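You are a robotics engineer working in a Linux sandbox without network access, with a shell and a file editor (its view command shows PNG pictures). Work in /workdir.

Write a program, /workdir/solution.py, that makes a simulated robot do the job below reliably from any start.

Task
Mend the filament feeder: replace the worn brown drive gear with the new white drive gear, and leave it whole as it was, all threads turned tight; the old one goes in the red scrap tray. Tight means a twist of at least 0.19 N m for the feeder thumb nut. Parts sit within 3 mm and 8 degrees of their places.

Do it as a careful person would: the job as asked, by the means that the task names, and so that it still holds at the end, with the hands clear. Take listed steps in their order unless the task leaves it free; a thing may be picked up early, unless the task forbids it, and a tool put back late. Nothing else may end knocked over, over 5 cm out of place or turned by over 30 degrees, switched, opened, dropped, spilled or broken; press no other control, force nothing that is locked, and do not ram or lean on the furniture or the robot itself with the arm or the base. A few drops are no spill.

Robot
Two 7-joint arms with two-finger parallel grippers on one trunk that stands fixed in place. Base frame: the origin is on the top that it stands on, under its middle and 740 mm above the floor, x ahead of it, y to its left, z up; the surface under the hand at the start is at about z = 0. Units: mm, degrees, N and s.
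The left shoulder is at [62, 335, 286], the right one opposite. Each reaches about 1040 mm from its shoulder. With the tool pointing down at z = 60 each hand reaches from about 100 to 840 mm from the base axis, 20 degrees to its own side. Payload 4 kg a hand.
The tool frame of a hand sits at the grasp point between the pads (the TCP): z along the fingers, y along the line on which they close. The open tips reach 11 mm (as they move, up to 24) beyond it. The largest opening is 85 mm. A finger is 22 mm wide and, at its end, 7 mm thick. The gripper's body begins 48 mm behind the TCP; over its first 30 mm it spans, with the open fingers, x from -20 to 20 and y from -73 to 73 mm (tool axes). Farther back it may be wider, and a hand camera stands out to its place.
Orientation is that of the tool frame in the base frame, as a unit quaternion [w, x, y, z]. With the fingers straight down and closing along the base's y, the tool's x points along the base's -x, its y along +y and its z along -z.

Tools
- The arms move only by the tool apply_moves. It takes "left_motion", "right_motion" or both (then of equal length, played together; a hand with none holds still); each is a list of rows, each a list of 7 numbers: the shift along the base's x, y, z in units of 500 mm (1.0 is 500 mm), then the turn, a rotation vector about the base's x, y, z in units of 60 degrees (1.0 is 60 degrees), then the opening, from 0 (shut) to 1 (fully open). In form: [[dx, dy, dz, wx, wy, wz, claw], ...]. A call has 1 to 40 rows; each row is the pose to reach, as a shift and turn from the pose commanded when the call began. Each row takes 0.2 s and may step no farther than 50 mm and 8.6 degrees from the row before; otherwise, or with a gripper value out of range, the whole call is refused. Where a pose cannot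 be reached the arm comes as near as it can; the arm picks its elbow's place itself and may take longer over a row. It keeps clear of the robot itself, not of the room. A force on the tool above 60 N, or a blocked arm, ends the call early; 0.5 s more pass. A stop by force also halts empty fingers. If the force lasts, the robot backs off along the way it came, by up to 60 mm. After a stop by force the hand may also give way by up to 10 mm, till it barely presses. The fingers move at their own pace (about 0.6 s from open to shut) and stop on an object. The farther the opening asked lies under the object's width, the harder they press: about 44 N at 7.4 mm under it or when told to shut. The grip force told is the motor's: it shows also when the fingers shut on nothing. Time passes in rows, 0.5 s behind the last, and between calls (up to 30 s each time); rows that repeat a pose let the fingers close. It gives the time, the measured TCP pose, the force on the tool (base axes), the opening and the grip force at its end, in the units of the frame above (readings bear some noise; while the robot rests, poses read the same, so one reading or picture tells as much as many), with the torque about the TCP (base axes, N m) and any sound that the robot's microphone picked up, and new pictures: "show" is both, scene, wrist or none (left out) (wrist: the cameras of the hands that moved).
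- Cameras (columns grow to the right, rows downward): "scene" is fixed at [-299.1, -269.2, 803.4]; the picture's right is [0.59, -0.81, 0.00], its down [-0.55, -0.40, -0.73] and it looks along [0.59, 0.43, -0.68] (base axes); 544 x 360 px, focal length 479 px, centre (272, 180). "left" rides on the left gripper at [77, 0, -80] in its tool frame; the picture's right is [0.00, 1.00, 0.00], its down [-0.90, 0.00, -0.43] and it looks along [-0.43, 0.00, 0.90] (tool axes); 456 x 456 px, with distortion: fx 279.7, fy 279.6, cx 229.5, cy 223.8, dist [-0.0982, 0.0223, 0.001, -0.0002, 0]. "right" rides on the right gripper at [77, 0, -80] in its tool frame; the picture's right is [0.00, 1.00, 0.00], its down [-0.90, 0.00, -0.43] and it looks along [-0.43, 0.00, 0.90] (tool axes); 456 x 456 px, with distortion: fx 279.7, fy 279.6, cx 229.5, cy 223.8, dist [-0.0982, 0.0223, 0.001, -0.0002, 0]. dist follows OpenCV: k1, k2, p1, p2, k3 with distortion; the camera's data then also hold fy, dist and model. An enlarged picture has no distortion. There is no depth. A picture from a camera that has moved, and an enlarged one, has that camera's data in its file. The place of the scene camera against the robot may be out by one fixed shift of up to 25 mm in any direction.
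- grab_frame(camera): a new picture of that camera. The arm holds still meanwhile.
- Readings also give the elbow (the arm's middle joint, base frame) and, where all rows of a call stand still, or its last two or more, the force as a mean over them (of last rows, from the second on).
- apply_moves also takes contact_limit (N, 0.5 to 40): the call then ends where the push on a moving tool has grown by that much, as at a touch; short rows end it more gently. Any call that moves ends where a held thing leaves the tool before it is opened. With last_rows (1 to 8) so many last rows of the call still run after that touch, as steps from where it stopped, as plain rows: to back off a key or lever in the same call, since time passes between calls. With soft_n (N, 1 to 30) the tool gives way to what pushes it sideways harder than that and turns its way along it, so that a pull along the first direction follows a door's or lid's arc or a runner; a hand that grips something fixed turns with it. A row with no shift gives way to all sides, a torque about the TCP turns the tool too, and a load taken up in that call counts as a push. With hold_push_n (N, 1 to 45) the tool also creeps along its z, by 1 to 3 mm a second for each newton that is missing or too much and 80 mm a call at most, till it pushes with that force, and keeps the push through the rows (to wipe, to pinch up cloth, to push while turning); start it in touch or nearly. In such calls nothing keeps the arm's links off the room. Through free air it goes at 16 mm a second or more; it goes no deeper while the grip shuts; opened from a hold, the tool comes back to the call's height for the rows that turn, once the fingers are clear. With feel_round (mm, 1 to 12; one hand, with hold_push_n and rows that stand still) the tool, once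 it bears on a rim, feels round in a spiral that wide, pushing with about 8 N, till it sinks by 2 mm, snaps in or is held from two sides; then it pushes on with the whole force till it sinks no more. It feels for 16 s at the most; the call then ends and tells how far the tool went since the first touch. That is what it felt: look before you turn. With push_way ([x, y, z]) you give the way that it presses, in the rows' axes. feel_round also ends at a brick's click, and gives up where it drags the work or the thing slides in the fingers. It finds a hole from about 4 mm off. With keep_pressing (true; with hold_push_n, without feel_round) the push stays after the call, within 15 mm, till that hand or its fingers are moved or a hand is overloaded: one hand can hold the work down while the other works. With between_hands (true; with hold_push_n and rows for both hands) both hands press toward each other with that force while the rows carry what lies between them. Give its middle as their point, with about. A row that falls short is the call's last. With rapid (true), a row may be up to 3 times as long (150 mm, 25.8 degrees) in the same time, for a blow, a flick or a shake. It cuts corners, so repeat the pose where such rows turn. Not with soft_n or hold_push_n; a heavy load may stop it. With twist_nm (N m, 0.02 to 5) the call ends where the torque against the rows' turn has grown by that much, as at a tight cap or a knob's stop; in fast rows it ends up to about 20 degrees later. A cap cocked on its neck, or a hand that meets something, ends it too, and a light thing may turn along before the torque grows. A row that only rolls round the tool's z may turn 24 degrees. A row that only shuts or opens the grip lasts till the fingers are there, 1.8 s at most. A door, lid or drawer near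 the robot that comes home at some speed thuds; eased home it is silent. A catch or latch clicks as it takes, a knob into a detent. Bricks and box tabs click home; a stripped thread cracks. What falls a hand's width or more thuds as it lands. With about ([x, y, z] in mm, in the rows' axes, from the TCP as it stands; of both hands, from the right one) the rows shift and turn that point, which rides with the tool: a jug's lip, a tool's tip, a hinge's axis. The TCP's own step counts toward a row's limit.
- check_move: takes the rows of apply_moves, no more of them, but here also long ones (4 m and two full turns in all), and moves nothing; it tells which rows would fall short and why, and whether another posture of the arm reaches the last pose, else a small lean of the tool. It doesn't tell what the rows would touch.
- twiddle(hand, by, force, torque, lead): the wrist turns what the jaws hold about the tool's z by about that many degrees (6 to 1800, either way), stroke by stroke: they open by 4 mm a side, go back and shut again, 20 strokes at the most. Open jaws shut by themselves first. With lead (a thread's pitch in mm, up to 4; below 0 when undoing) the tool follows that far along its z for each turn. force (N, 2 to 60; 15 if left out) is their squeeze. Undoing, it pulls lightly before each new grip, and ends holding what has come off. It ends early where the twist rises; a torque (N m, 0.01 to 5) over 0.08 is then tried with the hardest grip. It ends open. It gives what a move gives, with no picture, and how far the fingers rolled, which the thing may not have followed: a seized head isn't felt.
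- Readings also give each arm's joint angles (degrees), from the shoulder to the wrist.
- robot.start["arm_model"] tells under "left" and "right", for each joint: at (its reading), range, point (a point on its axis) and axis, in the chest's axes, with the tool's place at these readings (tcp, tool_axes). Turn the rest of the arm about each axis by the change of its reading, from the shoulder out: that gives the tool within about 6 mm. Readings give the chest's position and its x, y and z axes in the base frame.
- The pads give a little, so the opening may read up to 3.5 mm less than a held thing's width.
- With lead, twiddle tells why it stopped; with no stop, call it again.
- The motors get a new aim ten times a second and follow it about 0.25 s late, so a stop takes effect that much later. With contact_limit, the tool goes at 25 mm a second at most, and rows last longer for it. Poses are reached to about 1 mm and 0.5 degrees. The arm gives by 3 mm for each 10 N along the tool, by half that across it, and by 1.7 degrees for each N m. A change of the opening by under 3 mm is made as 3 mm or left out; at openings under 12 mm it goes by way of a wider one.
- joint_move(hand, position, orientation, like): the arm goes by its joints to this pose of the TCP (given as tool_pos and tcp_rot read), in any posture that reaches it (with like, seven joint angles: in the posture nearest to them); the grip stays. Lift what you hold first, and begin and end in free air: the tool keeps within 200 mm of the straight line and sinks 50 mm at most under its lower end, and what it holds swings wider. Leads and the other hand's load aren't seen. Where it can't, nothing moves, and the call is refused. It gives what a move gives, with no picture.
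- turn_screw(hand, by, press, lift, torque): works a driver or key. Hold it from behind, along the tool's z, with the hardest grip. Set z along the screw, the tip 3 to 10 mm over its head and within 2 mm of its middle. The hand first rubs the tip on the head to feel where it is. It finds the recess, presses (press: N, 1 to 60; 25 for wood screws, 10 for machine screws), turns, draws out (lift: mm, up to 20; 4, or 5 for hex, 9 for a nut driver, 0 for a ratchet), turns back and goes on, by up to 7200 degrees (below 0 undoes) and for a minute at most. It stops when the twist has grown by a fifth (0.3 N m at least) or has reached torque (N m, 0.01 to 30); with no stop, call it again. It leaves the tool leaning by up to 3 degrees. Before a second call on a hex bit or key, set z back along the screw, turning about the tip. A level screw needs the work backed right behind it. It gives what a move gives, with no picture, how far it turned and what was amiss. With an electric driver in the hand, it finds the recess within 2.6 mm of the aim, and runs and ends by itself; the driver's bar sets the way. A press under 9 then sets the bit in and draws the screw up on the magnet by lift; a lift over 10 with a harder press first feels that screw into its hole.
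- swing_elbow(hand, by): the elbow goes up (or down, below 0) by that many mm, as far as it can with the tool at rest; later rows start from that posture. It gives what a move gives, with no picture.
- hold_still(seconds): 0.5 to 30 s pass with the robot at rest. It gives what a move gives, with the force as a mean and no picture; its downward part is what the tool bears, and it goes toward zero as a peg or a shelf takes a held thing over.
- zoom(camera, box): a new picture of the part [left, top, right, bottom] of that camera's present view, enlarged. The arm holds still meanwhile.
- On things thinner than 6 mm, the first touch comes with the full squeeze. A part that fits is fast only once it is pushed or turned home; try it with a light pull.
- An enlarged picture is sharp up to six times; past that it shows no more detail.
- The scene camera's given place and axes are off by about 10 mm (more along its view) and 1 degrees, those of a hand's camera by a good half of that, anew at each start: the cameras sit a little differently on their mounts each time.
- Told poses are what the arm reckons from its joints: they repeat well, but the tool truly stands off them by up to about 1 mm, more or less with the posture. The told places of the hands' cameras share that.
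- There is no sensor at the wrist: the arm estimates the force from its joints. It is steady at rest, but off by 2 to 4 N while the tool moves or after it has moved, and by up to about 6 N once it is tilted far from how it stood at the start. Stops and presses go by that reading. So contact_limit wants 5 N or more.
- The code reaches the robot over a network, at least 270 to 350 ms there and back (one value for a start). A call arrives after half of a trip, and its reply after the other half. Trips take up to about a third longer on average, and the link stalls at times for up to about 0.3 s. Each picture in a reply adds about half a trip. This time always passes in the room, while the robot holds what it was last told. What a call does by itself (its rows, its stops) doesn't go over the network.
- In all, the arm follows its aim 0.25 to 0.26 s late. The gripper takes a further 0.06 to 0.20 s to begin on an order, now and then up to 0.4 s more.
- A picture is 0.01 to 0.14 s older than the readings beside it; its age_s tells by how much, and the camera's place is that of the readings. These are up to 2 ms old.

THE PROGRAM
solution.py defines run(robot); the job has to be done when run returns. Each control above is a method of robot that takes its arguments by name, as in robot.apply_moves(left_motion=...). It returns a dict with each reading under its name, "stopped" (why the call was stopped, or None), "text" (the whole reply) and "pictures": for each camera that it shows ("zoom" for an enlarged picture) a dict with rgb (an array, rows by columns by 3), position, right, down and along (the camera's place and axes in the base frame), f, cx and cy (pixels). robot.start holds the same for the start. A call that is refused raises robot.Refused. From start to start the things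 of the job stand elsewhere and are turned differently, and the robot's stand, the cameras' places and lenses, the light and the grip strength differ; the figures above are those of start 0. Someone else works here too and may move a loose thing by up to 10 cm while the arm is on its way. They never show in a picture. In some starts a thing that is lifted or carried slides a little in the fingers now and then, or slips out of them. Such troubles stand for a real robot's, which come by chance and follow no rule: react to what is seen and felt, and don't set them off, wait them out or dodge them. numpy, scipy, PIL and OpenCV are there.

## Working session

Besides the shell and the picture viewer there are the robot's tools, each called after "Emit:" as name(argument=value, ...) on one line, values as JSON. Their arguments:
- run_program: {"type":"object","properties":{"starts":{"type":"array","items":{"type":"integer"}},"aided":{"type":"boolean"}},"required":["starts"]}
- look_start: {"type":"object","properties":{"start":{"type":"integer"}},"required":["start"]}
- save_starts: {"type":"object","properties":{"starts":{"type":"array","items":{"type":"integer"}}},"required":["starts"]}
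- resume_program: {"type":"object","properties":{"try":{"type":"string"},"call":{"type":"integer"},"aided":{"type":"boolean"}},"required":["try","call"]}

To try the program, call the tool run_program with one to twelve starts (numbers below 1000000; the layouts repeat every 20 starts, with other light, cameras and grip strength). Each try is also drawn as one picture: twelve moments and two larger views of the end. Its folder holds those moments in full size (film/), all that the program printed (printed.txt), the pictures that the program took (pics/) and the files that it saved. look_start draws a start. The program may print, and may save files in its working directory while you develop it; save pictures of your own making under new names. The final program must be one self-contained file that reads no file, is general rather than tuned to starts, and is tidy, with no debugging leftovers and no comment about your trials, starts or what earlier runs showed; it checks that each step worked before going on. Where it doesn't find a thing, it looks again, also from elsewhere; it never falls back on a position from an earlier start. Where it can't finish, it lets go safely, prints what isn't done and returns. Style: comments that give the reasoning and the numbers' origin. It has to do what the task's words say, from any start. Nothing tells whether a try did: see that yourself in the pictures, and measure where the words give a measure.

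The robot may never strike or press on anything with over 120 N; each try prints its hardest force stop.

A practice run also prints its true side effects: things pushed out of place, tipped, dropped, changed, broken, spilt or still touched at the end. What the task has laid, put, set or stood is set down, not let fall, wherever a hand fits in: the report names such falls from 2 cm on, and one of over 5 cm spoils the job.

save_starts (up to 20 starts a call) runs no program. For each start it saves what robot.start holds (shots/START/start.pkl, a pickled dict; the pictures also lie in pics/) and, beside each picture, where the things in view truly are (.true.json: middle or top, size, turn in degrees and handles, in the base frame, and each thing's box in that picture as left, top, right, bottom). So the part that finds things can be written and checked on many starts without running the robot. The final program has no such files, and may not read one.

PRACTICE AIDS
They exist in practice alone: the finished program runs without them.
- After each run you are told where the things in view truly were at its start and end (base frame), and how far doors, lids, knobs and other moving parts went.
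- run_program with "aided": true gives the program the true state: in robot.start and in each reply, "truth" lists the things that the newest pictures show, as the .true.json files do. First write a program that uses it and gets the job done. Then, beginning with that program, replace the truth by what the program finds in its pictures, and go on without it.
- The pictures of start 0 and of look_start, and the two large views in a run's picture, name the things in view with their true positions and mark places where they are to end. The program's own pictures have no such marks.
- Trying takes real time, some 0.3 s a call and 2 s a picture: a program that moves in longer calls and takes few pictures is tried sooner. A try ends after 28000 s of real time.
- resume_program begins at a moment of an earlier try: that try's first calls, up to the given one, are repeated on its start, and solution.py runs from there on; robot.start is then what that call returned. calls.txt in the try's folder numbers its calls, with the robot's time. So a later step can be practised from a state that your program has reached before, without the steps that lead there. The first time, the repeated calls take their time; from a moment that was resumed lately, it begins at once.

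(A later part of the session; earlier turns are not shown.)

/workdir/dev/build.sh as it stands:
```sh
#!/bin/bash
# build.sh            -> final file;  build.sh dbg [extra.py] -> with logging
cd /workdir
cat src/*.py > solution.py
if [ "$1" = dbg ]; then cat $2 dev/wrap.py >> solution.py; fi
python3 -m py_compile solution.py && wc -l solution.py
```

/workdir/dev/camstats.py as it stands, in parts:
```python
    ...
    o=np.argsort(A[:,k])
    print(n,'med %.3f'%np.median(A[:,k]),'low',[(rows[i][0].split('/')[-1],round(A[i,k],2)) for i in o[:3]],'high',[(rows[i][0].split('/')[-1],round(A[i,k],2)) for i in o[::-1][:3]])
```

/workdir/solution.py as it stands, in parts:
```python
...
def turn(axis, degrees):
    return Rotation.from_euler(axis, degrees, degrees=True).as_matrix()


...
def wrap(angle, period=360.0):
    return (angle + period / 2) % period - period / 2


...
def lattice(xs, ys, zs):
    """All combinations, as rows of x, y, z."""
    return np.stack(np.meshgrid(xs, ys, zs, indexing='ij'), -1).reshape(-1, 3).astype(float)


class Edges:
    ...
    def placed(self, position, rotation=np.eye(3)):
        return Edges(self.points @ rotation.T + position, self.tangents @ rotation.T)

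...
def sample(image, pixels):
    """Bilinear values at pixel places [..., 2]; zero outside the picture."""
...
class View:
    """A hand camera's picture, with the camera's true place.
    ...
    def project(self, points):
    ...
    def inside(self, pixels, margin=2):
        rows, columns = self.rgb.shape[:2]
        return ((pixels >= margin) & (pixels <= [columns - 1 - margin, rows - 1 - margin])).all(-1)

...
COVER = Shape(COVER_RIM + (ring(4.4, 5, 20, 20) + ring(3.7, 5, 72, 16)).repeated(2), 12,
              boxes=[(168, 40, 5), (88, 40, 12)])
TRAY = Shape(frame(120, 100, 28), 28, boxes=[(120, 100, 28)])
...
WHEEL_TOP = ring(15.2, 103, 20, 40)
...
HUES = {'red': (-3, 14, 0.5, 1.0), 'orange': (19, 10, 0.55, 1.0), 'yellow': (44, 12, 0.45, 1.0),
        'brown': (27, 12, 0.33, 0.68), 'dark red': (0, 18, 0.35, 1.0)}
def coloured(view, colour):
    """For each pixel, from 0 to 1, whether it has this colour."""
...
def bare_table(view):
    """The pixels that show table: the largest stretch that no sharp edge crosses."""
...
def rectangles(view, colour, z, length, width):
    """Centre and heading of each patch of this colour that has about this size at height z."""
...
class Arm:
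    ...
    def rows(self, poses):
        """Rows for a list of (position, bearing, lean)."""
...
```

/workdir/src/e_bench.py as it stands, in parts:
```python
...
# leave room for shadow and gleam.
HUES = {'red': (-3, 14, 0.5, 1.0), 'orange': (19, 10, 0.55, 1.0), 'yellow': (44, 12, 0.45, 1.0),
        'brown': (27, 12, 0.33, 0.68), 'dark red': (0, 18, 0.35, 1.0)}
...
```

Emit:
save_starts(starts=[40000,40101,40202,40303,40404,40505,40606,40707,40808,40909,41010,41111,41212,41313,41414,41515,41616,41717,41818,41919])

```text
shots/40000: start.pkl, pics/000_scene.true.json, pics/000_right.true.json, pics/000_left.true.json
shots/40101: start.pkl, pics/000_scene.true.json, pics/000_right.true.json, pics/000_left.true.json
shots/40202: start.pkl, pics/000_scene.true.json, pics/000_right.true.json, pics/000_left.true.json
shots/40303: start.pkl, pics/000_scene.true.json, pics/000_right.true.json, pics/000_left.true.json
shots/40404: start.pkl, pics/000_scene.true.json, pics/000_right.true.json, pics/000_left.true.json
shots/40505: start.pkl, pics/000_scene.true.json, pics/000_right.true.json, pics/000_left.true.json
shots/40606: start.pkl, pics/000_scene.true.json, pics/000_right.true.json, pics/000_left.true.json
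shots/40707: start.pkl, pics/000_scene.true.json, pics/000_right.true.json, pics/000_left.true.json
shots/40808: start.pkl, pics/000_scene.true.json, pics/000_right.true.json, pics/000_left.true.json
shots/40909: start.pkl, pics/000_scene.true.json, pics/000_right.true.json, pics/000_left.true.json
shots/41010: start.pkl, pics/000_scene.true.json, pics/000_right.true.json, pics/000_left.true.json
shots/41111: start.pkl, pics/000_scene.true.json, pics/000_right.true.json, pics/000_left.true.json
shots/41212: start.pkl, pics/000_scene.true.json, pics/000_right.true.json, pics/000_left.true.json
shots/41313: start.pkl, pics/000_scene.true.json, pics/000_right.true.json, pics/000_left.true.json
shots/41414: start.pkl, pics/000_scene.true.json, pics/000_right.true.json, pics/000_left.true.json
shots/41515: start.pkl, pics/000_scene.true.json, pics/000_right.true.json, pics/000_left.true.json
shots/41616: start.pkl, pics/000_scene.true.json, pics/000_right.true.json, pics/000_left.true.json
shots/41717: start.pkl, pics/000_scene.true.json, pics/000_right.true.json, pics/000_left.true.json
shots/41818: start.pkl, pics/000_scene.true.json, pics/000_right.true.json, pics/000_left.true.json
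shots/41919: start.pkl, pics/000_scene.true.json, pics/000_right.true.json, pics/000_left.true.json
```

Emit:
save_starts(starts=[450000,451001,452002,453003,454004,455005,456006,457007,458008,459009,460010,461011,462012,463013,464014,465015,466016,467017,468018,469019])

```text
shots/450000: start.pkl, pics/000_scene.true.json, pics/000_right.true.json, pics/000_left.true.json
shots/451001: start.pkl, pics/000_scene.true.json, pics/000_right.true.json, pics/000_left.true.json
shots/452002: start.pkl, pics/000_scene.true.json, pics/000_right.true.json, pics/000_left.true.json
shots/453003: start.pkl, pics/000_scene.true.json, pics/000_right.true.json, pics/000_left.true.json
shots/454004: start.pkl, pics/000_scene.true.json, pics/000_right.true.json, pics/000_left.true.json
shots/455005: start.pkl, pics/000_scene.true.json, pics/000_right.true.json, pics/000_left.true.json
shots/456006: start.pkl, pics/000_scene.true.json, pics/000_right.true.json, pics/000_left.true.json
shots/457007: start.pkl, pics/000_scene.true.json, pics/000_right.true.json, pics/000_left.true.json
shots/458008: start.pkl, pics/000_scene.true.json, pics/000_right.true.json, pics/000_left.true.json
shots/459009: start.pkl, pics/000_scene.true.json, pics/000_right.true.json, pics/000_left.true.json
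shots/460010: start.pkl, pics/000_scene.true.json, pics/000_right.true.json, pics/000_left.true.json
shots/461011: start.pkl, pics/000_scene.true.json, pics/000_right.true.json, pics/000_left.true.json
shots/462012: start.pkl, pics/000_scene.true.json, pics/000_right.true.json, pics/000_left.true.json
shots/463013: start.pkl, pics/000_scene.true.json, pics/000_right.true.json, pics/000_left.true.json
shots/464014: start.pkl, pics/000_scene.true.json, pics/000_right.true.json, pics/000_left.true.json
shots/465015: start.pkl, pics/000_scene.true.json, pics/000_right.true.json, pics/000_left.true.json
shots/466016: start.pkl, pics/000_scene.true.json, pics/000_right.true.json, pics/000_left.true.json
shots/467017: start.pkl, pics/000_scene.true.json, pics/000_right.true.json, pics/000_left.true.json
shots/468018: start.pkl, pics/000_scene.true.json, pics/000_right.true.json, pics/000_left.true.json
shots/469019: start.pkl, pics/000_scene.true.json, pics/000_right.true.json, pics/000_left.true.json
```

```bash
cd /workdir; sed -i 's/o\[:3\]/o[:5]/; s/o\[::-1\]\[:3\]/o[::-1][:5]/' dev/camstats.py; python3 dev/camstats.py 'shots/4??*' | sed 's/np.float64//g; s/[()]//g'
```

```text
139
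bright med 147.000 low ['499', 115.0, '40000', 115.67, '466016', 118.0, '480', 121.67, '474', 125.33] high ['486', 207.0, '41212', 197.0, '461', 188.33, '432', 182.67, '41616', 182.67]
r med 1.018 low ['432', 0.89, '440', 0.94, '469', 0.95, '470', 0.96, '458008', 0.96] high ['41616', 1.12, '439', 1.08, '453003', 1.08, '499', 1.08, '456', 1.08]
g med 1.012 low ['435', 0.99, '41818', 0.99, '495', 1.0, '439', 1.0, '477', 1.0] high ['432', 1.03, '401', 1.03, '442', 1.03, '453003', 1.03, '41111', 1.03]
b med 0.969 low ['41616', 0.88, '453003', 0.89, '499', 0.9, '456', 0.91, '466016', 0.92] high ['432', 1.08, '440', 1.04, '469', 1.03, '458008', 1.03, '454', 1.03]
noise med 1.064 low ['441', 0.57, '450000', 0.59, '456', 0.59, '40505', 0.59, '462', 0.61] high ['41414', 2.13, '468018', 2.07, '40606', 2.06, '41616', 2.0, '41010', 2.0]
sharp med 2.668 low ['433', 1.95, '483', 1.98, '420', 2.01, '463', 2.01, '474', 2.02] high ['471', 3.6, '410', 3.6, '451001', 3.59, '41515', 3.58, '470', 3.56]
share med 0.432 low ['497', 0.23, '467017', 0.24, '451001', 0.27, '432', 0.29, '408', 0.3] high ['443', 0.52, '436', 0.52, '416', 0.52, '40202', 0.51, '40707', 0.51]
slope med 0.585 low ['436', 0.37, '473', 0.38, '442', 0.4, '464014', 0.4, '429', 0.41] high ['40606', 1.07, '461011', 0.98, '480', 0.95, '41010', 0.93, '41414', 0.92]
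f med 279.700 low ['400', 279.7, '40000', 279.7, '401', 279.7, '40101', 279.7, '402', 279.7] high ['499', 279.7, '498', 279.7, '497', 279.7, '496', 279.7, '495', 279.7]
```

```bash
cd /workdir && cat > /tmp/t3.py <<'EOF'
import json,numpy as np,cv2,sys,glob,os
from PIL import Image
sys.path.insert(0,'/workdir')
import solution as S
def load(f,gains=None):
    d=json.load(open(f[:-4]+'.json')); rgb=np.array(Image.open(f).convert('RGB'))
    if gains is not None: rgb=np.clip(np.rint(rgb*gains),0,255).astype(np.uint8)
    d['rgb']=rgb; return S.View(d,np.zeros(6))
seen=set(); rows={True:[],False:[]}
for r in sorted(glob.glob('runs/*'))[::-1]:
    s=r.split('start')[-1]
    fs=sorted(glob.glob(r+'/pics/*_right.png'))
    if s in seen or len(fs)<6 or int(r[5:8])<22: continue
    seen.add(s)
    first=load(fs[0]); t=np.median(first.rgb[S.bare_table(first)>0],0); gains=S.TABLE_GREY*t.mean()/t
    for bal in (False,True):
        acc={k:[] for k in ('yellow','orange','red')}; n=0
        for f in fs[1:8]:
            v=load(f,gains if bal else None)
            hsv=cv2.cvtColor(v.rgb.astype(np.float32)/255,cv2.COLOR_RGB2HSV); hsv[...,0]=S.wrap(hsv[...,0])
            def at(p): 
                px=v.project(p); px=px[v.inside(px)]
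                return S.sample(hsv,px)
            for c,a in S.rectangles(v,'orange',79,*S.COVER.boxes[0][:2]):
                for tt in (a,a+180):
                    rim=S.WHEEL_TOP.placed(c,S.turn('z',tt)).points
                    h=at((rim+rim.mean(0))/2)
                    if len(h) and np.median(h[:,0])>33 and np.median(h[:,1])>0.3:
                        acc['yellow'].append(np.median(h,0))
                        acc['orange'].append(np.median(at(S.lattice(np.arange(-50,-5,4),[-8,0,8],[79])@S.turn('z',tt).T*[np.sign(((rim.mean(0)-c)@S.turn('z',tt))[0]),1,1]+c),0))
                        n+=S.sample(S.coloured(v,'yellow'),v.project((rim+rim.mean(0))/2)).mean()>0.5
            for c,a in S.rectangles(v,'red',S.TRAY.height,*S.TRAY.boxes[0][:2]):
                acc['red'].append(np.median(at(S.lattice(np.arange(-25,26,5),np.arange(-25,26,5),[4])+c),0))
        rows[bal].append((s,n,len(acc['red']),*[np.median(acc[k],0) if acc[k] else np.full(3,np.nan) for k in acc]))
for bal in rows:
    R=rows[bal]; print('balanced',bal,len(R),'least feeder guesses',sorted((r[1],r[0]) for r in R)[:5],'least tray',sorted((r[2],r[0]) for r in R)[:3])
    for j,k in enumerate(('yellow','orange','red')):
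        A=np.array([r[3+j] for r in R]); print('  ',k,S.HUES[k],'hue',np.nanpercentile(A[:,0],[0,5,50,95,100]).round(1),'sat',np.nanpercentile(A[:,1],[0,5,50,95,100]).round(2))
EOF
python3 /tmp/t3.py 2>&1 | sed 's/np.int64//g'
```

```text
balanced True 86 least feeder guesses [((2), '120'), ((2), '140'), ((2), '141'), ((2), '145'), ((2), '15')] least tray [(4, '104'), (4, '116'), (4, '118')]
   yellow (44, 12, 0.45, 1.0) hue [42.4 42.7 44.  45.9 51.5] sat [0.6  0.67 0.75 0.78 0.8 ]
   orange (19, 10, 0.55, 1.0) hue [17.9 18.5 19.2 20.  21. ] sat [0.63 0.68 0.72 0.75 0.76]
   red (-3, 14, 0.5, 1.0) hue [-0.9 -0.6  0.   0.4  0.7] sat [0.61 0.62 0.64 0.67 0.69]
balanced False 86 least feeder guesses [((0), '301'), ((2), '115'), ((2), '120'), ((2), '140'), ((2), '141')] least tray [(4, '104'), (4, '116'), (4, '118')]
   yellow (44, 12, 0.45, 1.0) hue [40.8 41.5 44.1 47.7 58.3] sat [0.62 0.67 0.74 0.79 0.81]
   orange (19, 10, 0.55, 1.0) hue [17.8 18.2 19.4 20.7 22.9] sat [0.58 0.67 0.72 0.76 0.77]
   red (-3, 14, 0.5, 1.0) hue [-6.6 -1.8  0.   2.   3.2] sat [0.52 0.61 0.64 0.69 0.7 ]
```

```bash
cd /workdir && sed -i "s/'yellow': (44, 12, 0.45, 1.0)/'yellow': (46, 14, 0.45, 1.0)/" src/e_bench.py && sed -n 88,100p dev/wrap.py && dev/build.sh dbg && df -h /workdir | tail -1
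```

```text
    _STATES[k] = _pk.dumps({'k': k, 'n': _S['n'], 'cam': ({a: b for a, b in self.camera.data.items()}, self.camera.offset, self.camera.axes),
        'job': (self.fixed, self.feeder_place, self.feeder_heading, self.camera.mount, self.arm.opening),
        'things': [({a: b for a, b in t.__dict__.items() if a in ('position', 'rotation', 'mounted', 'dropped')}, t.post.__dict__ if hasattr(t, 'post') else None) for t in self.things]})
    return _co(self, step, arguments)
Job.carry_out = _carry
_RESUME = globals().get('_RESUME')
if _RESUME:
    def _cam(self, arm):
        self.arm = arm; self.mount = np.zeros(6)
        self.data, self.offset, self.axes = _pk.loads(__import__('zlib').decompress(__import__('base64').b64decode(_RESUME)))['cam']
    Camera.__init__ = _cam
    def _arm(self, robot, side):
        self.robot, self.side, self.reading, self.opening, self.heard = robot, side, robot.start, WIDEST, ''
1992 solution.py
/dev/vda        252G   15G   67G  19% /
```

Emit:
run_program(starts=[301,486,41212,432,41616,499,40606,41414,433,483,497,467017], aided=true)

```text
start 301: the program ran to its end; ended at 1590 s after 567 calls; force stops 0; side effects: none; picture: runs/039_start301/film.png
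truly, at the start (base frame, mm): steel pinion middle [185.0, 220.0, 46.0], turned -72.0 degrees; new white drive gear middle [304.0, 44.0, 16.0], turned -86.0 degrees; orange gear cover middle [185.0, 200.0, 80.0], turned -90.0 degrees; feeder thumb nut middle [185.0, 272.0, 86.0], turned -90.0 degrees; feeder thumb nut middle [185.0, 128.0, 86.0], turned -90.0 degrees; yellow feed wheel middle [185.0, 220.0, 94.0], turned -90.0 degrees; worn brown drive gear middle [185.0, 180.0, 50.0], turned -90.0 degrees; red scrap tray inside top [300.0, -200.0, 4.0], turned -90.0 degrees; leaflet middle [504.0, 150.0, 133.0], turned -97.0 degrees; gear peg middle [180.0, 0.0, 9.0], turned -90.0 degrees; red scrap tray middle [300.0, -200.0, 14.0], turned -90.0 degrees
truly, at the end (base frame, mm): steel pinion middle [185.0, 220.0, 46.0], turned -72.0 degrees; new white drive gear middle [185.0, 179.0, 50.0], turned -79.0 degrees; orange gear cover middle [185.0, 200.0, 80.0], turned -90.0 degrees; feeder thumb nut middle [185.0, 272.0, 86.0], turned -126.0 degrees; feeder thumb nut middle [185.0, 128.0, 86.0], turned 78.0 degrees; yellow feed wheel middle [185.0, 220.0, 94.0], turned -102.0 degrees; worn brown drive gear middle [300.0, -201.0, 20.0], turned -91.0 degrees; red scrap tray inside top [300.0, -200.0, 4.0], turned -90.0 degrees; red scrap tray middle [300.0, -200.0, 14.0], turned -90.0 degrees; gear peg middle [180.0, 0.0, 9.0], turned -90.0 degrees
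The feeder is mended and the old gear is in the scrap tray.

start 486: the program ran to its end; ended at 1447 s after 515 calls; force stops 0; side effects: none; picture: runs/039_start486/film.png
truly, at the start (base frame, mm): new white drive gear middle [151.0, 2.0, 16.0], turned -85.0 degrees; orange gear cover middle [235.0, 150.0, 80.0], turned -90.0 degrees; feeder thumb nut middle [235.0, 222.0, 86.0], turned -90.0 degrees; feeder thumb nut middle [235.0, 78.0, 86.0], turned -90.0 degrees; yellow feed wheel middle [235.0, 170.0, 94.0], turned -90.0 degrees; worn brown drive gear middle [235.0, 130.0, 50.0], turned -90.0 degrees; red scrap tray inside top [350.0, -250.0, 4.0], turned -90.0 degrees; leaflet middle [544.0, 133.0, 133.0], turned -74.0 degrees; gear peg middle [230.0, -50.0, 9.0], turned -90.0 degrees; red scrap tray middle [350.0, -250.0, 14.0], turned -90.0 degrees
truly, at the end (base frame, mm): new white drive gear middle [235.0, 129.0, 50.0], turned -84.0 degrees; orange gear cover middle [235.0, 150.0, 80.0], turned -90.0 degrees; feeder thumb nut middle [235.0, 222.0, 86.0], turned -127.0 degrees; feeder thumb nut middle [235.0, 78.0, 86.0], turned 74.0 degrees; yellow feed wheel middle [235.0, 170.0, 94.0], turned -90.0 degrees; worn brown drive gear middle [351.0, -250.0, 20.0], turned -92.0 degrees; red scrap tray inside top [350.0, -250.0, 4.0], turned -90.0 degrees; red scrap tray middle [350.0, -250.0, 14.0], turned -90.0 degrees; gear peg middle [230.0, -50.0, 9.0], turned -90.0 degrees
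The feeder is mended and the old gear is in the scrap tray.

start 41212: the program ran to its end; ended at 1629 s after 552 calls; force stops 0; side effects: none; picture: runs/039_start41212/film.png
truly, at the start (base frame, mm): new white drive gear middle [75.0, 191.0, 16.0], turned 67.0 degrees; orange gear cover middle [185.0, 150.0, 80.0], turned -90.0 degrees; feeder thumb nut middle [185.0, 222.0, 86.0], turned -90.0 degrees; feeder thumb nut middle [185.0, 78.0, 86.0], turned -90.0 degrees; yellow feed wheel middle [185.0, 170.0, 94.0], turned -90.0 degrees; worn brown drive gear middle [185.0, 130.0, 50.0], turned -90.0 degrees; red scrap tray inside top [300.0, -250.0, 4.0], turned -90.0 degrees; leaflet middle [489.0, 179.0, 133.0], turned -98.0 degrees; gear peg middle [180.0, -50.0, 9.0], turned -90.0 degrees; red scrap tray middle [300.0, -250.0, 14.0], turned -90.0 degrees
truly, at the end (base frame, mm): new white drive gear middle [185.0, 130.0, 50.0], turned 130.0 degrees; orange gear cover middle [185.0, 150.0, 80.0], turned -90.0 degrees; feeder thumb nut middle [185.0, 222.0, 86.0], turned -121.0 degrees; feeder thumb nut middle [185.0, 78.0, 86.0], turned 76.0 degrees; yellow feed wheel middle [185.0, 170.0, 94.0], turned -91.0 degrees; worn brown drive gear middle [300.0, -251.0, 20.0], turned -90.0 degrees; red scrap tray inside top [300.0, -250.0, 4.0], turned -90.0 degrees; red scrap tray middle [300.0, -250.0, 14.0], turned -90.0 degrees; gear peg middle [180.0, -50.0, 9.0], turned -90.0 degrees
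The feeder is mended and the old gear is in the scrap tray.

start 432: the program ran to its end; ended at 1533 s after 536 calls; force stops 0; side effects: none; picture: runs/039_start432/film.png
truly, at the start (base frame, mm): new white drive gear middle [75.0, 191.0, 16.0], turned 67.0 degrees; orange gear cover middle [185.0, 150.0, 80.0], turned -90.0 degrees; feeder thumb nut middle [185.0, 222.0, 86.0], turned -90.0 degrees; feeder thumb nut middle [185.0, 78.0, 86.0], turned -90.0 degrees; yellow feed wheel middle [185.0, 170.0, 94.0], turned -90.0 degrees; worn brown drive gear middle [185.0, 130.0, 50.0], turned -90.0 degrees; leaflet middle [489.0, 179.0, 133.0], turned -98.0 degrees; gear peg middle [180.0, -50.0, 9.0], turned -90.0 degrees
truly, at the end (base frame, mm): new white drive gear middle [185.0, 130.0, 50.0], turned 127.0 degrees; orange gear cover middle [185.0, 150.0, 80.0], turned -90.0 degrees; feeder thumb nut middle [185.0, 222.0, 86.0], turned -117.0 degrees; feeder thumb nut middle [185.0, 78.0, 86.0], turned 69.0 degrees; yellow feed wheel middle [185.0, 170.0, 94.0], turned -90.0 degrees; worn brown drive gear middle [301.0, -251.0, 20.0], turned -90.0 degrees; red scrap tray inside top [300.0, -250.0, 4.0], turned -90.0 degrees; red scrap tray middle [300.0, -250.0, 14.0], turned -90.0 degrees; gear peg middle [180.0, -50.0, 9.0], turned -90.0 degrees
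The feeder is mended and the old gear is in the scrap tray.

start 41616: the program ran to its end; ended at 157 s after 251 calls; force stops 0; side effects: none; picture: runs/039_start41616/film.png
truly, at the start (base frame, mm): new white drive gear middle [92.0, -124.0, 16.0], turned -34.0 degrees; orange gear cover middle [235.0, 50.0, 80.0], turned -90.0 degrees; feeder thumb nut middle [235.0, 122.0, 86.0], turned -90.0 degrees; feeder thumb nut middle [235.0, -22.0, 86.0], turned -90.0 degrees; yellow feed wheel middle [235.0, 70.0, 94.0], turned -90.0 degrees; worn brown drive gear middle [235.0, 30.0, 50.0], turned -90.0 degrees; red scrap tray inside top [350.0, -350.0, 4.0], turned -90.0 degrees; leaflet middle [578.0, 128.0, 133.0], turned -92.0 degrees; gear peg middle [230.0, -150.0, 9.0], turned -90.0 degrees; red scrap tray middle [350.0, -350.0, 14.0], turned -90.0 degrees
truly, at the end (base frame, mm): new white drive gear middle [92.0, -124.0, 16.0], turned -34.0 degrees; orange gear cover middle [235.0, 50.0, 80.0], turned -90.0 degrees; feeder thumb nut middle [235.0, 122.0, 86.0], turned -90.0 degrees; feeder thumb nut middle [235.0, -22.0, 86.0], turned -90.0 degrees; yellow feed wheel middle [235.0, 70.0, 94.0], turned -90.0 degrees; worn brown drive gear middle [235.0, 30.0, 50.0], turned -90.0 degrees; red scrap tray inside top [350.0, -350.0, 4.0], turned -90.0 degrees; gear peg middle [230.0, -150.0, 9.0], turned -90.0 degrees; leaflet middle [578.0, 128.0, 133.0], turned -92.0 degrees; red scrap tray middle [350.0, -350.0, 14.0], turned -90.0 degrees
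Stopped: the hand has no room there or does not reach. Not done: take off the feed wheel; take off the thumb nut by the wheel; take off the thumb nut by the gear; take off the gear cover; take off the thrust bearing; put the old gear in the tray; fit the white drive gear; fit the thrust bearing; fit the gear cover; fit the thumb nut by the gear; fit the thumb nut by the wheel; fit the feed wheel; see that the old gear is still in the tray.

start 499: the program ran to its end; ended at 1513 s after 521 calls; force stops 0; side effects: none; picture: runs/039_start499/film.png
truly, at the start (base frame, mm): new white drive gear middle [314.0, 74.0, 16.0], turned -106.0 degrees; orange gear cover middle [185.0, 150.0, 80.0], turned -90.0 degrees; feeder thumb nut middle [185.0, 222.0, 86.0], turned -90.0 degrees; feeder thumb nut middle [185.0, 78.0, 86.0], turned -90.0 degrees; yellow feed wheel middle [185.0, 170.0, 94.0], turned -90.0 degrees; worn brown drive gear middle [185.0, 130.0, 50.0], turned -90.0 degrees; red scrap tray inside top [300.0, -250.0, 4.0], turned -90.0 degrees; leaflet middle [583.0, 186.0, 133.0], turned -97.0 degrees; gear peg middle [180.0, -50.0, 9.0], turned -90.0 degrees; red scrap tray middle [300.0, -250.0, 14.0], turned -90.0 degrees
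truly, at the end (base frame, mm): new white drive gear middle [185.0, 130.0, 50.0], turned -106.0 degrees; orange gear cover middle [185.0, 150.0, 80.0], turned -90.0 degrees; feeder thumb nut middle [185.0, 222.0, 86.0], turned -113.0 degrees; feeder thumb nut middle [185.0, 78.0, 86.0], turned 75.0 degrees; yellow feed wheel middle [185.0, 170.0, 94.0], turned -90.0 degrees; worn brown drive gear middle [300.0, -251.0, 20.0], turned -90.0 degrees; red scrap tray inside top [300.0, -250.0, 4.0], turned -90.0 degrees; red scrap tray middle [300.0, -250.0, 14.0], turned -90.0 degrees; gear peg middle [180.0, -50.0, 9.0], turned -90.0 degrees
The feeder is mended and the old gear is in the scrap tray.

start 40606: the program ran to its end; ended at 1563 s after 531 calls; force stops 0; side effects: none; picture: runs/039_start40606/film.png
truly, at the start (base frame, mm): new white drive gear middle [151.0, 2.0, 16.0], turned -85.0 degrees; orange gear cover middle [235.0, 150.0, 80.0], turned -90.0 degrees; feeder thumb nut middle [235.0, 222.0, 86.0], turned -90.0 degrees; feeder thumb nut middle [235.0, 78.0, 86.0], turned -90.0 degrees; yellow feed wheel middle [235.0, 170.0, 94.0], turned -90.0 degrees; worn brown drive gear middle [235.0, 130.0, 50.0], turned -90.0 degrees; red scrap tray inside top [350.0, -250.0, 4.0], turned -90.0 degrees; leaflet middle [544.0, 133.0, 133.0], turned -74.0 degrees; gear peg middle [230.0, -50.0, 9.0], turned -90.0 degrees; red scrap tray middle [350.0, -250.0, 14.0], turned -90.0 degrees
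truly, at the end (base frame, mm): new white drive gear middle [235.0, 130.0, 50.0], turned -85.0 degrees; orange gear cover middle [235.0, 150.0, 80.0], turned -90.0 degrees; feeder thumb nut middle [235.0, 222.0, 86.0], turned -117.0 degrees; feeder thumb nut middle [235.0, 78.0, 86.0], turned 74.0 degrees; yellow feed wheel middle [235.0, 170.0, 94.0], turned -92.0 degrees; worn brown drive gear middle [350.0, -251.0, 20.0], turned -90.0 degrees; red scrap tray inside top [350.0, -250.0, 4.0], turned -90.0 degrees; red scrap tray middle [350.0, -250.0, 14.0], turned -90.0 degrees; gear peg middle [230.0, -50.0, 9.0], turned -90.0 degrees
The feeder is mended and the old gear is in the scrap tray.

start 41414: the program ran to its end; ended at 1597 s after 532 calls; force stops 0; side effects: none; picture: runs/039_start41414/film.png
truly, at the start (base frame, mm): new white drive gear middle [136.0, -32.0, 16.0], turned -20.0 degrees; orange gear cover middle [235.0, 150.0, 80.0], turned -90.0 degrees; feeder thumb nut middle [235.0, 222.0, 86.0], turned -90.0 degrees; feeder thumb nut middle [235.0, 78.0, 86.0], turned -90.0 degrees; yellow feed wheel middle [235.0, 170.0, 94.0], turned -90.0 degrees; worn brown drive gear middle [235.0, 130.0, 50.0], turned -90.0 degrees; red scrap tray inside top [350.0, -250.0, 4.0], turned -90.0 degrees; leaflet middle [619.0, 182.0, 133.0], turned -86.0 degrees; gear peg middle [230.0, -50.0, 9.0], turned -90.0 degrees; red scrap tray middle [350.0, -250.0, 14.0], turned -90.0 degrees
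truly, at the end (base frame, mm): new white drive gear middle [235.0, 130.0, 50.0], turned -50.0 degrees; orange gear cover middle [235.0, 150.0, 80.0], turned -90.0 degrees; feeder thumb nut middle [235.0, 222.0, 86.0], turned -115.0 degrees; feeder thumb nut middle [235.0, 78.0, 86.0], turned 79.0 degrees; yellow feed wheel middle [235.0, 170.0, 94.0], turned -90.0 degrees; worn brown drive gear middle [350.0, -251.0, 20.0], turned -60.0 degrees; red scrap tray inside top [350.0, -250.0, 4.0], turned -90.0 degrees; red scrap tray middle [350.0, -250.0, 14.0], turned -90.0 degrees; gear peg middle [230.0, -50.0, 9.0], turned -90.0 degrees
The feeder is mended and the old gear is in the scrap tray.

start 433: the program ran to its end; ended at 1525 s after 549 calls; force stops 0; side effects: none; picture: runs/039_start433/film.png
truly, at the start (base frame, mm): new white drive gear middle [107.0, 72.0, 16.0], turned -142.0 degrees; orange gear cover middle [235.0, 150.0, 80.0], turned -90.0 degrees; feeder thumb nut middle [235.0, 222.0, 86.0], turned -90.0 degrees; feeder thumb nut middle [235.0, 78.0, 86.0], turned -90.0 degrees; yellow feed wheel middle [235.0, 170.0, 94.0], turned -90.0 degrees; worn brown drive gear middle [235.0, 130.0, 50.0], turned -90.0 degrees; red scrap tray inside top [350.0, -250.0, 4.0], turned -90.0 degrees; gear peg middle [230.0, -50.0, 9.0], turned -90.0 degrees; leaflet middle [576.0, 273.0, 133.0], turned -83.0 degrees; red scrap tray middle [350.0, -250.0, 14.0], turned -90.0 degrees
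truly, at the end (base frame, mm): new white drive gear middle [235.0, 130.0, 50.0], turned -82.0 degrees; orange gear cover middle [235.0, 150.0, 80.0], turned -90.0 degrees; feeder thumb nut middle [235.0, 222.0, 86.0], turned -116.0 degrees; feeder thumb nut middle [235.0, 78.0, 86.0], turned 76.0 degrees; yellow feed wheel middle [235.0, 170.0, 94.0], turned -91.0 degrees; worn brown drive gear middle [350.0, -251.0, 20.0], turned -90.0 degrees; red scrap tray inside top [350.0, -250.0, 4.0], turned -90.0 degrees; red scrap tray middle [350.0, -250.0, 14.0], turned -90.0 degrees; gear peg middle [230.0, -50.0, 9.0], turned -90.0 degrees
The feeder is mended and the old gear is in the scrap tray.

start 483: the program ran to its end; ended at 1623 s after 566 calls; force stops 0; side effects: none; picture: runs/039_start483/film.png
truly, at the start (base frame, mm): new white drive gear middle [359.0, 104.0, 16.0], turned 159.0 degrees; orange gear cover middle [235.0, 150.0, 80.0], turned -90.0 degrees; feeder thumb nut middle [235.0, 222.0, 86.0], turned -90.0 degrees; feeder thumb nut middle [235.0, 78.0, 86.0], turned -90.0 degrees; yellow feed wheel middle [235.0, 170.0, 94.0], turned -90.0 degrees; worn brown drive gear middle [235.0, 130.0, 50.0], turned -90.0 degrees; red scrap tray inside top [350.0, -250.0, 4.0], turned -90.0 degrees; leaflet middle [619.0, 287.0, 133.0], turned -101.0 degrees; gear peg middle [230.0, -50.0, 9.0], turned -90.0 degrees; red scrap tray middle [350.0, -250.0, 14.0], turned -90.0 degrees
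truly, at the end (base frame, mm): new white drive gear middle [235.0, 130.0, 50.0], turned 159.0 degrees; orange gear cover middle [235.0, 150.0, 80.0], turned -90.0 degrees; feeder thumb nut middle [235.0, 222.0, 86.0], turned -119.0 degrees; feeder thumb nut middle [235.0, 78.0, 86.0], turned 63.0 degrees; yellow feed wheel middle [235.0, 170.0, 94.0], turned -92.0 degrees; worn brown drive gear middle [350.0, -250.0, 20.0], turned -87.0 degrees; red scrap tray inside top [350.0, -250.0, 4.0], turned -90.0 degrees; red scrap tray middle [350.0, -250.0, 14.0], turned -90.0 degrees; gear peg middle [230.0, -50.0, 9.0], turned -90.0 degrees
The feeder is mended and the old gear is in the scrap tray.

start 497: the program ran to its end; ended at 1544 s after 525 calls; force stops 0; side effects: none; picture: runs/039_start497/film.png
truly, at the start (base frame, mm): new white drive gear middle [277.0, 30.0, 16.0], turned 103.0 degrees; orange gear cover middle [185.0, 200.0, 80.0], turned -90.0 degrees; feeder thumb nut middle [185.0, 272.0, 86.0], turned -90.0 degrees; feeder thumb nut middle [185.0, 128.0, 86.0], turned -90.0 degrees; yellow feed wheel middle [185.0, 220.0, 94.0], turned -90.0 degrees; worn brown drive gear middle [185.0, 180.0, 50.0], turned -90.0 degrees; red scrap tray inside top [300.0, -200.0, 4.0], turned -90.0 degrees; leaflet middle [463.0, 156.0, 133.0], turned -80.0 degrees; gear peg middle [180.0, 0.0, 9.0], turned -90.0 degrees; red scrap tray middle [300.0, -200.0, 14.0], turned -90.0 degrees
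truly, at the end (base frame, mm): new white drive gear middle [185.0, 180.0, 50.0], turned 103.0 degrees; orange gear cover middle [185.0, 200.0, 80.0], turned -90.0 degrees; feeder thumb nut middle [185.0, 272.0, 86.0], turned -111.0 degrees; feeder thumb nut middle [185.0, 128.0, 86.0], turned 72.0 degrees; yellow feed wheel middle [185.0, 220.0, 94.0], turned -90.0 degrees; worn brown drive gear middle [300.0, -200.0, 20.0], turned -91.0 degrees; red scrap tray inside top [300.0, -200.0, 4.0], turned -90.0 degrees; red scrap tray middle [300.0, -200.0, 14.0], turned -90.0 degrees; gear peg middle [180.0, 0.0, 9.0], turned -90.0 degrees
The feeder is mended and the old gear is in the scrap tray.

start 467017: the program ran to its end; ended at 1645 s after 562 calls; force stops 0; side effects: none; picture: runs/039_start467017/film.png
truly, at the start (base frame, mm): new white drive gear middle [277.0, 30.0, 16.0], turned 103.0 degrees; orange gear cover middle [185.0, 200.0, 80.0], turned -90.0 degrees; feeder thumb nut middle [185.0, 272.0, 86.0], turned -90.0 degrees; feeder thumb nut middle [185.0, 128.0, 86.0], turned -90.0 degrees; yellow feed wheel middle [185.0, 220.0, 94.0], turned -90.0 degrees; worn brown drive gear middle [185.0, 180.0, 50.0], turned -90.0 degrees; red scrap tray inside top [300.0, -200.0, 4.0], turned -90.0 degrees; leaflet middle [463.0, 156.0, 133.0], turned -80.0 degrees; gear peg middle [180.0, 0.0, 9.0], turned -90.0 degrees; red scrap tray middle [300.0, -200.0, 14.0], turned -90.0 degrees
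truly, at the end (base frame, mm): new white drive gear middle [185.0, 180.0, 50.0], turned 106.0 degrees; orange gear cover middle [185.0, 200.0, 80.0], turned -90.0 degrees; feeder thumb nut middle [185.0, 272.0, 86.0], turned -114.0 degrees; feeder thumb nut middle [185.0, 128.0, 86.0], turned 69.0 degrees; yellow feed wheel middle [185.0, 220.0, 94.0], turned -92.0 degrees; worn brown drive gear middle [300.0, -201.0, 20.0], turned -91.0 degrees; red scrap tray inside top [300.0, -200.0, 4.0], turned -90.0 degrees; red scrap tray middle [300.0, -200.0, 14.0], turned -90.0 degrees; gear peg middle [180.0, 0.0, 9.0], turned -90.0 degrees
The feeder is mended and the old gear is in the scrap tray.
```

```bash
cd /workdir; ls runs/039_start41616; grep -v "check:" runs/039_start41616/log.txt | cut -c1-220 | tail -70; grep -c "check:" runs/039_start41616/log.txt; grep "check:" runs/039_start41616/log.txt | tail -5 | cut -c1-500
```

```text
any.pkl
calls.txt
film
film.png
log.txt
pics
pics.pkl
printed.txt
solution.py
states.pkl
    0.0 c000 STEP 0
    0.0 c000 get_ready
    6.2 c002   survey False
    9.5 c005     = whole [340.6, -379.2, 330.3] [-26.0, -3.0, -15.0, 105.0, -1.0, 78.0, 141.0]
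   13.1 c008     = whole [309.6, -161.4, 329.7] [-4.0, 0.0, -37.0, 102.0, 0.0, 78.0, 136.0]
   15.6 c011     = whole [269.3, 40.6, 330.0] [29.0, 22.0, -47.0, 82.0, 16.0, 83.0, 104.0]
   18.5 c014     = whole [240.6, 224.6, 330.4] [58.0, 44.0, -41.0, 44.0, 27.0, 99.0, 95.0]
   27.0 c019     = whole [380.3, 159.8, 330.7] [53.0, 41.0, -11.0, 43.0, 7.0, 96.0, -40.0]
   30.6 c022     = whole [410.8, -79.2, 329.5] [30.0, 17.0, -8.0, 82.0, 2.0, 81.0, -27.0]
   33.5 c025     = whole [419.2, -330.6, 329.7] [4.0, 7.0, 5.0, 95.0, -1.0, 78.0, 1.0]
   40.9 c029   = travel ([234.39, 60.1, 250.0] 87.80 0.00) J [45.0, 22.0, -29.0, 93.0, 11.0, 67.0, 11.0]
   44.6 c033   = travel ([236.31, 110.06, 175.0] 77.80 0.00) J [53.0, 32.0, -24.0, 92.0, 14.0, 59.0, -3.0]
   49.6 c037   = travel ([236.31, 110.06, 175.0] 7.80 0.00) J [64.0, 30.0, -6.0, 92.0, 3.0, 58.0, -63.0]
   54.6 c041   = travel ([234.39, 60.1, 175.0] -62.20 0.00) J [74.0, 24.0, 11.0, 102.0, -6.0, 54.0, -122.0]
   58.0 c045   = travel ([234.39, 60.1, 250.0] -62.20 0.00) J [74.0, 19.0, 12.0, 95.0, -4.0, 67.0, -124.0]
   63.0 c049   = travel ([232.47, 10.14, 175.0] 7.80 0.00) J [61.0, 19.0, -3.0, 110.0, 2.0, 50.0, -57.0]
   68.7 c053   = travel ([232.47, 10.14, 175.0] 97.80 0.00) J [46.0, 21.0, -22.0, 110.0, 10.0, 51.0, 24.0]
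   70.0 c055   = calibrate True mount [-7.8, -3.6, 4.66, -0.03, -0.06, -0.15] feeder [235.79, 51.03, 0.0] 89.99
   70.0 c055   search white drive gear . .
   75.8 c060     = travel ([23.74, -159.83, 142.1] 29.99 0.00) J [71.0, -1.0, -30.0, 145.0, -1.0, 35.0, -70.0]
   77.1 c062     = accept True white drive gear m0.63 mid [92.27, -122.84, 16.0] R(h1.8 t0.0) TRUE [([92.0, -124.0, 16.0], -34.0, 0)]
   77.1 c062   search scrap tray . .
   84.8 c071     = travel ([351.63, -392.16, 218.1] 89.99 0.00) J [104.0, -46.0, 75.0, 120.0, 45.0, 80.0, 44.0]
   86.2 c073     = accept True scrap tray m0.65 mid [351.08, -349.67, 14.0] R(h-90.0 t0.0) TRUE [([350.0, -350.0, 14.0], -90.0, 0)]
   86.2 c073 STEP 1
   86.2 c073 take_off feed wheel
   86.2 c073   locate feed wheel
   89.4 c074     swing_elbow [351.2, -392.0, 217.7] [98.8, -13.7, 102.1, 120.9, 16.4, 57.1, 84.6]
   99.1 c089     TROUBLE the right hand stays 117 mm and 1 degrees short of its aim
   99.1 c089 free_hand
   99.1 c089 take_off feed wheel
   99.1 c089   locate feed wheel
  100.3 c090     swing_elbow [267.8, -41.9, 209.8] [175.4, -35.5, 95.1, 113.4, 39.0, 67.6, -6.5]
  100.3 c112     TROUBLE the hand has no room there or does not reach
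  100.3 c112 free_hand
  100.3 c112 take_off feed wheel
  100.3 c112   locate feed wheel
  108.4 c113     swing_elbow [267.8, -41.8, 209.9] [175.4, -35.5, 95.1, 113.4, 39.0, 67.6, -6.5]
  108.4 c135     TROUBLE the hand has no room there or does not reach
  108.4 c135 free_hand
  108.4 c135 take_off feed wheel
  108.4 c135   locate feed wheel
  116.5 c136     swing_elbow [267.8, -41.8, 209.9] [175.4, -35.5, 95.1, 113.4, 39.0, 67.6, -6.5]
  116.5 c158     TROUBLE the hand has no room there or does not reach
  116.5 c158 free_hand
  116.5 c158 take_off feed wheel
  116.5 c158   locate feed wheel
  124.6 c159     swing_elbow [267.8, -41.8, 209.9] [175.4, -35.5, 95.1, 113.4, 39.0, 67.6, -6.5]
  124.6 c181     TROUBLE the hand has no room there or does not reach
  124.6 c181 free_hand
  124.6 c181 take_off feed wheel
  124.6 c181   locate feed wheel
  132.8 c182     swing_elbow [267.8, -41.8, 209.9] [175.4, -35.5, 95.1, 113.4, 39.0, 67.6, -6.5]
  132.8 c204     TROUBLE the hand has no room there or does not reach
  132.8 c204 free_hand
  132.8 c204 take_off feed wheel
  132.8 c204   locate feed wheel
  140.9 c205     swing_elbow [267.8, -41.8, 209.9] [175.4, -35.5, 95.1, 113.4, 39.0, 67.6, -6.5]
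  140.9 c227     TROUBLE the hand has no room there or does not reach
  140.9 c227 free_hand
  140.9 c227 take_off feed wheel
  140.9 c227   locate feed wheel
  149.0 c228     swing_elbow [267.8, -41.8, 209.9] [175.4, -35.5, 95.1, 113.4, 39.0, 67.6, -6.5]
  149.0 c250     TROUBLE the hand has no room there or does not reach
  149.0 c250 free_hand
  157.3 c251 end
174
  149.0 c246     check: right hand would fall short: row 2, 3, 4, 5, 6 (row 2: joint 1 at its end (1 is at the shoulder); short by 37.0 mm and 29.0 degrees; another posture of the arm 
  149.0 c247     check: right hand would fall short: row 2, 3, 4, 5, 6 (row 2: joint 1 at its end (1 is at the shoulder); short by 38.0 mm and 38.0 degrees; another posture of the arm 
  149.0 c248     check: right hand would fall short: row 2, 3, 4, 5, 6 (row 2: joint 1 at its end (1 is at the shoulder); short by 36.0 mm and 38.0 degrees; another posture of the arm 
  149.0 c249     check: right hand would fall short: row 2, 3, 4, 5, 6, 7 (row 2: joint 1 at its end (1 is at the shoulder); short by 28.0 mm and 35.0 degrees; another posture of the a
  149.0 c250     check: right hand would fall short: row 2, 3, 4, 5, 6, 7 (row 2: joint 1 at its end (1 is at the shoulder); short by 27.0 mm and 40.0 degrees; another posture of the a
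```

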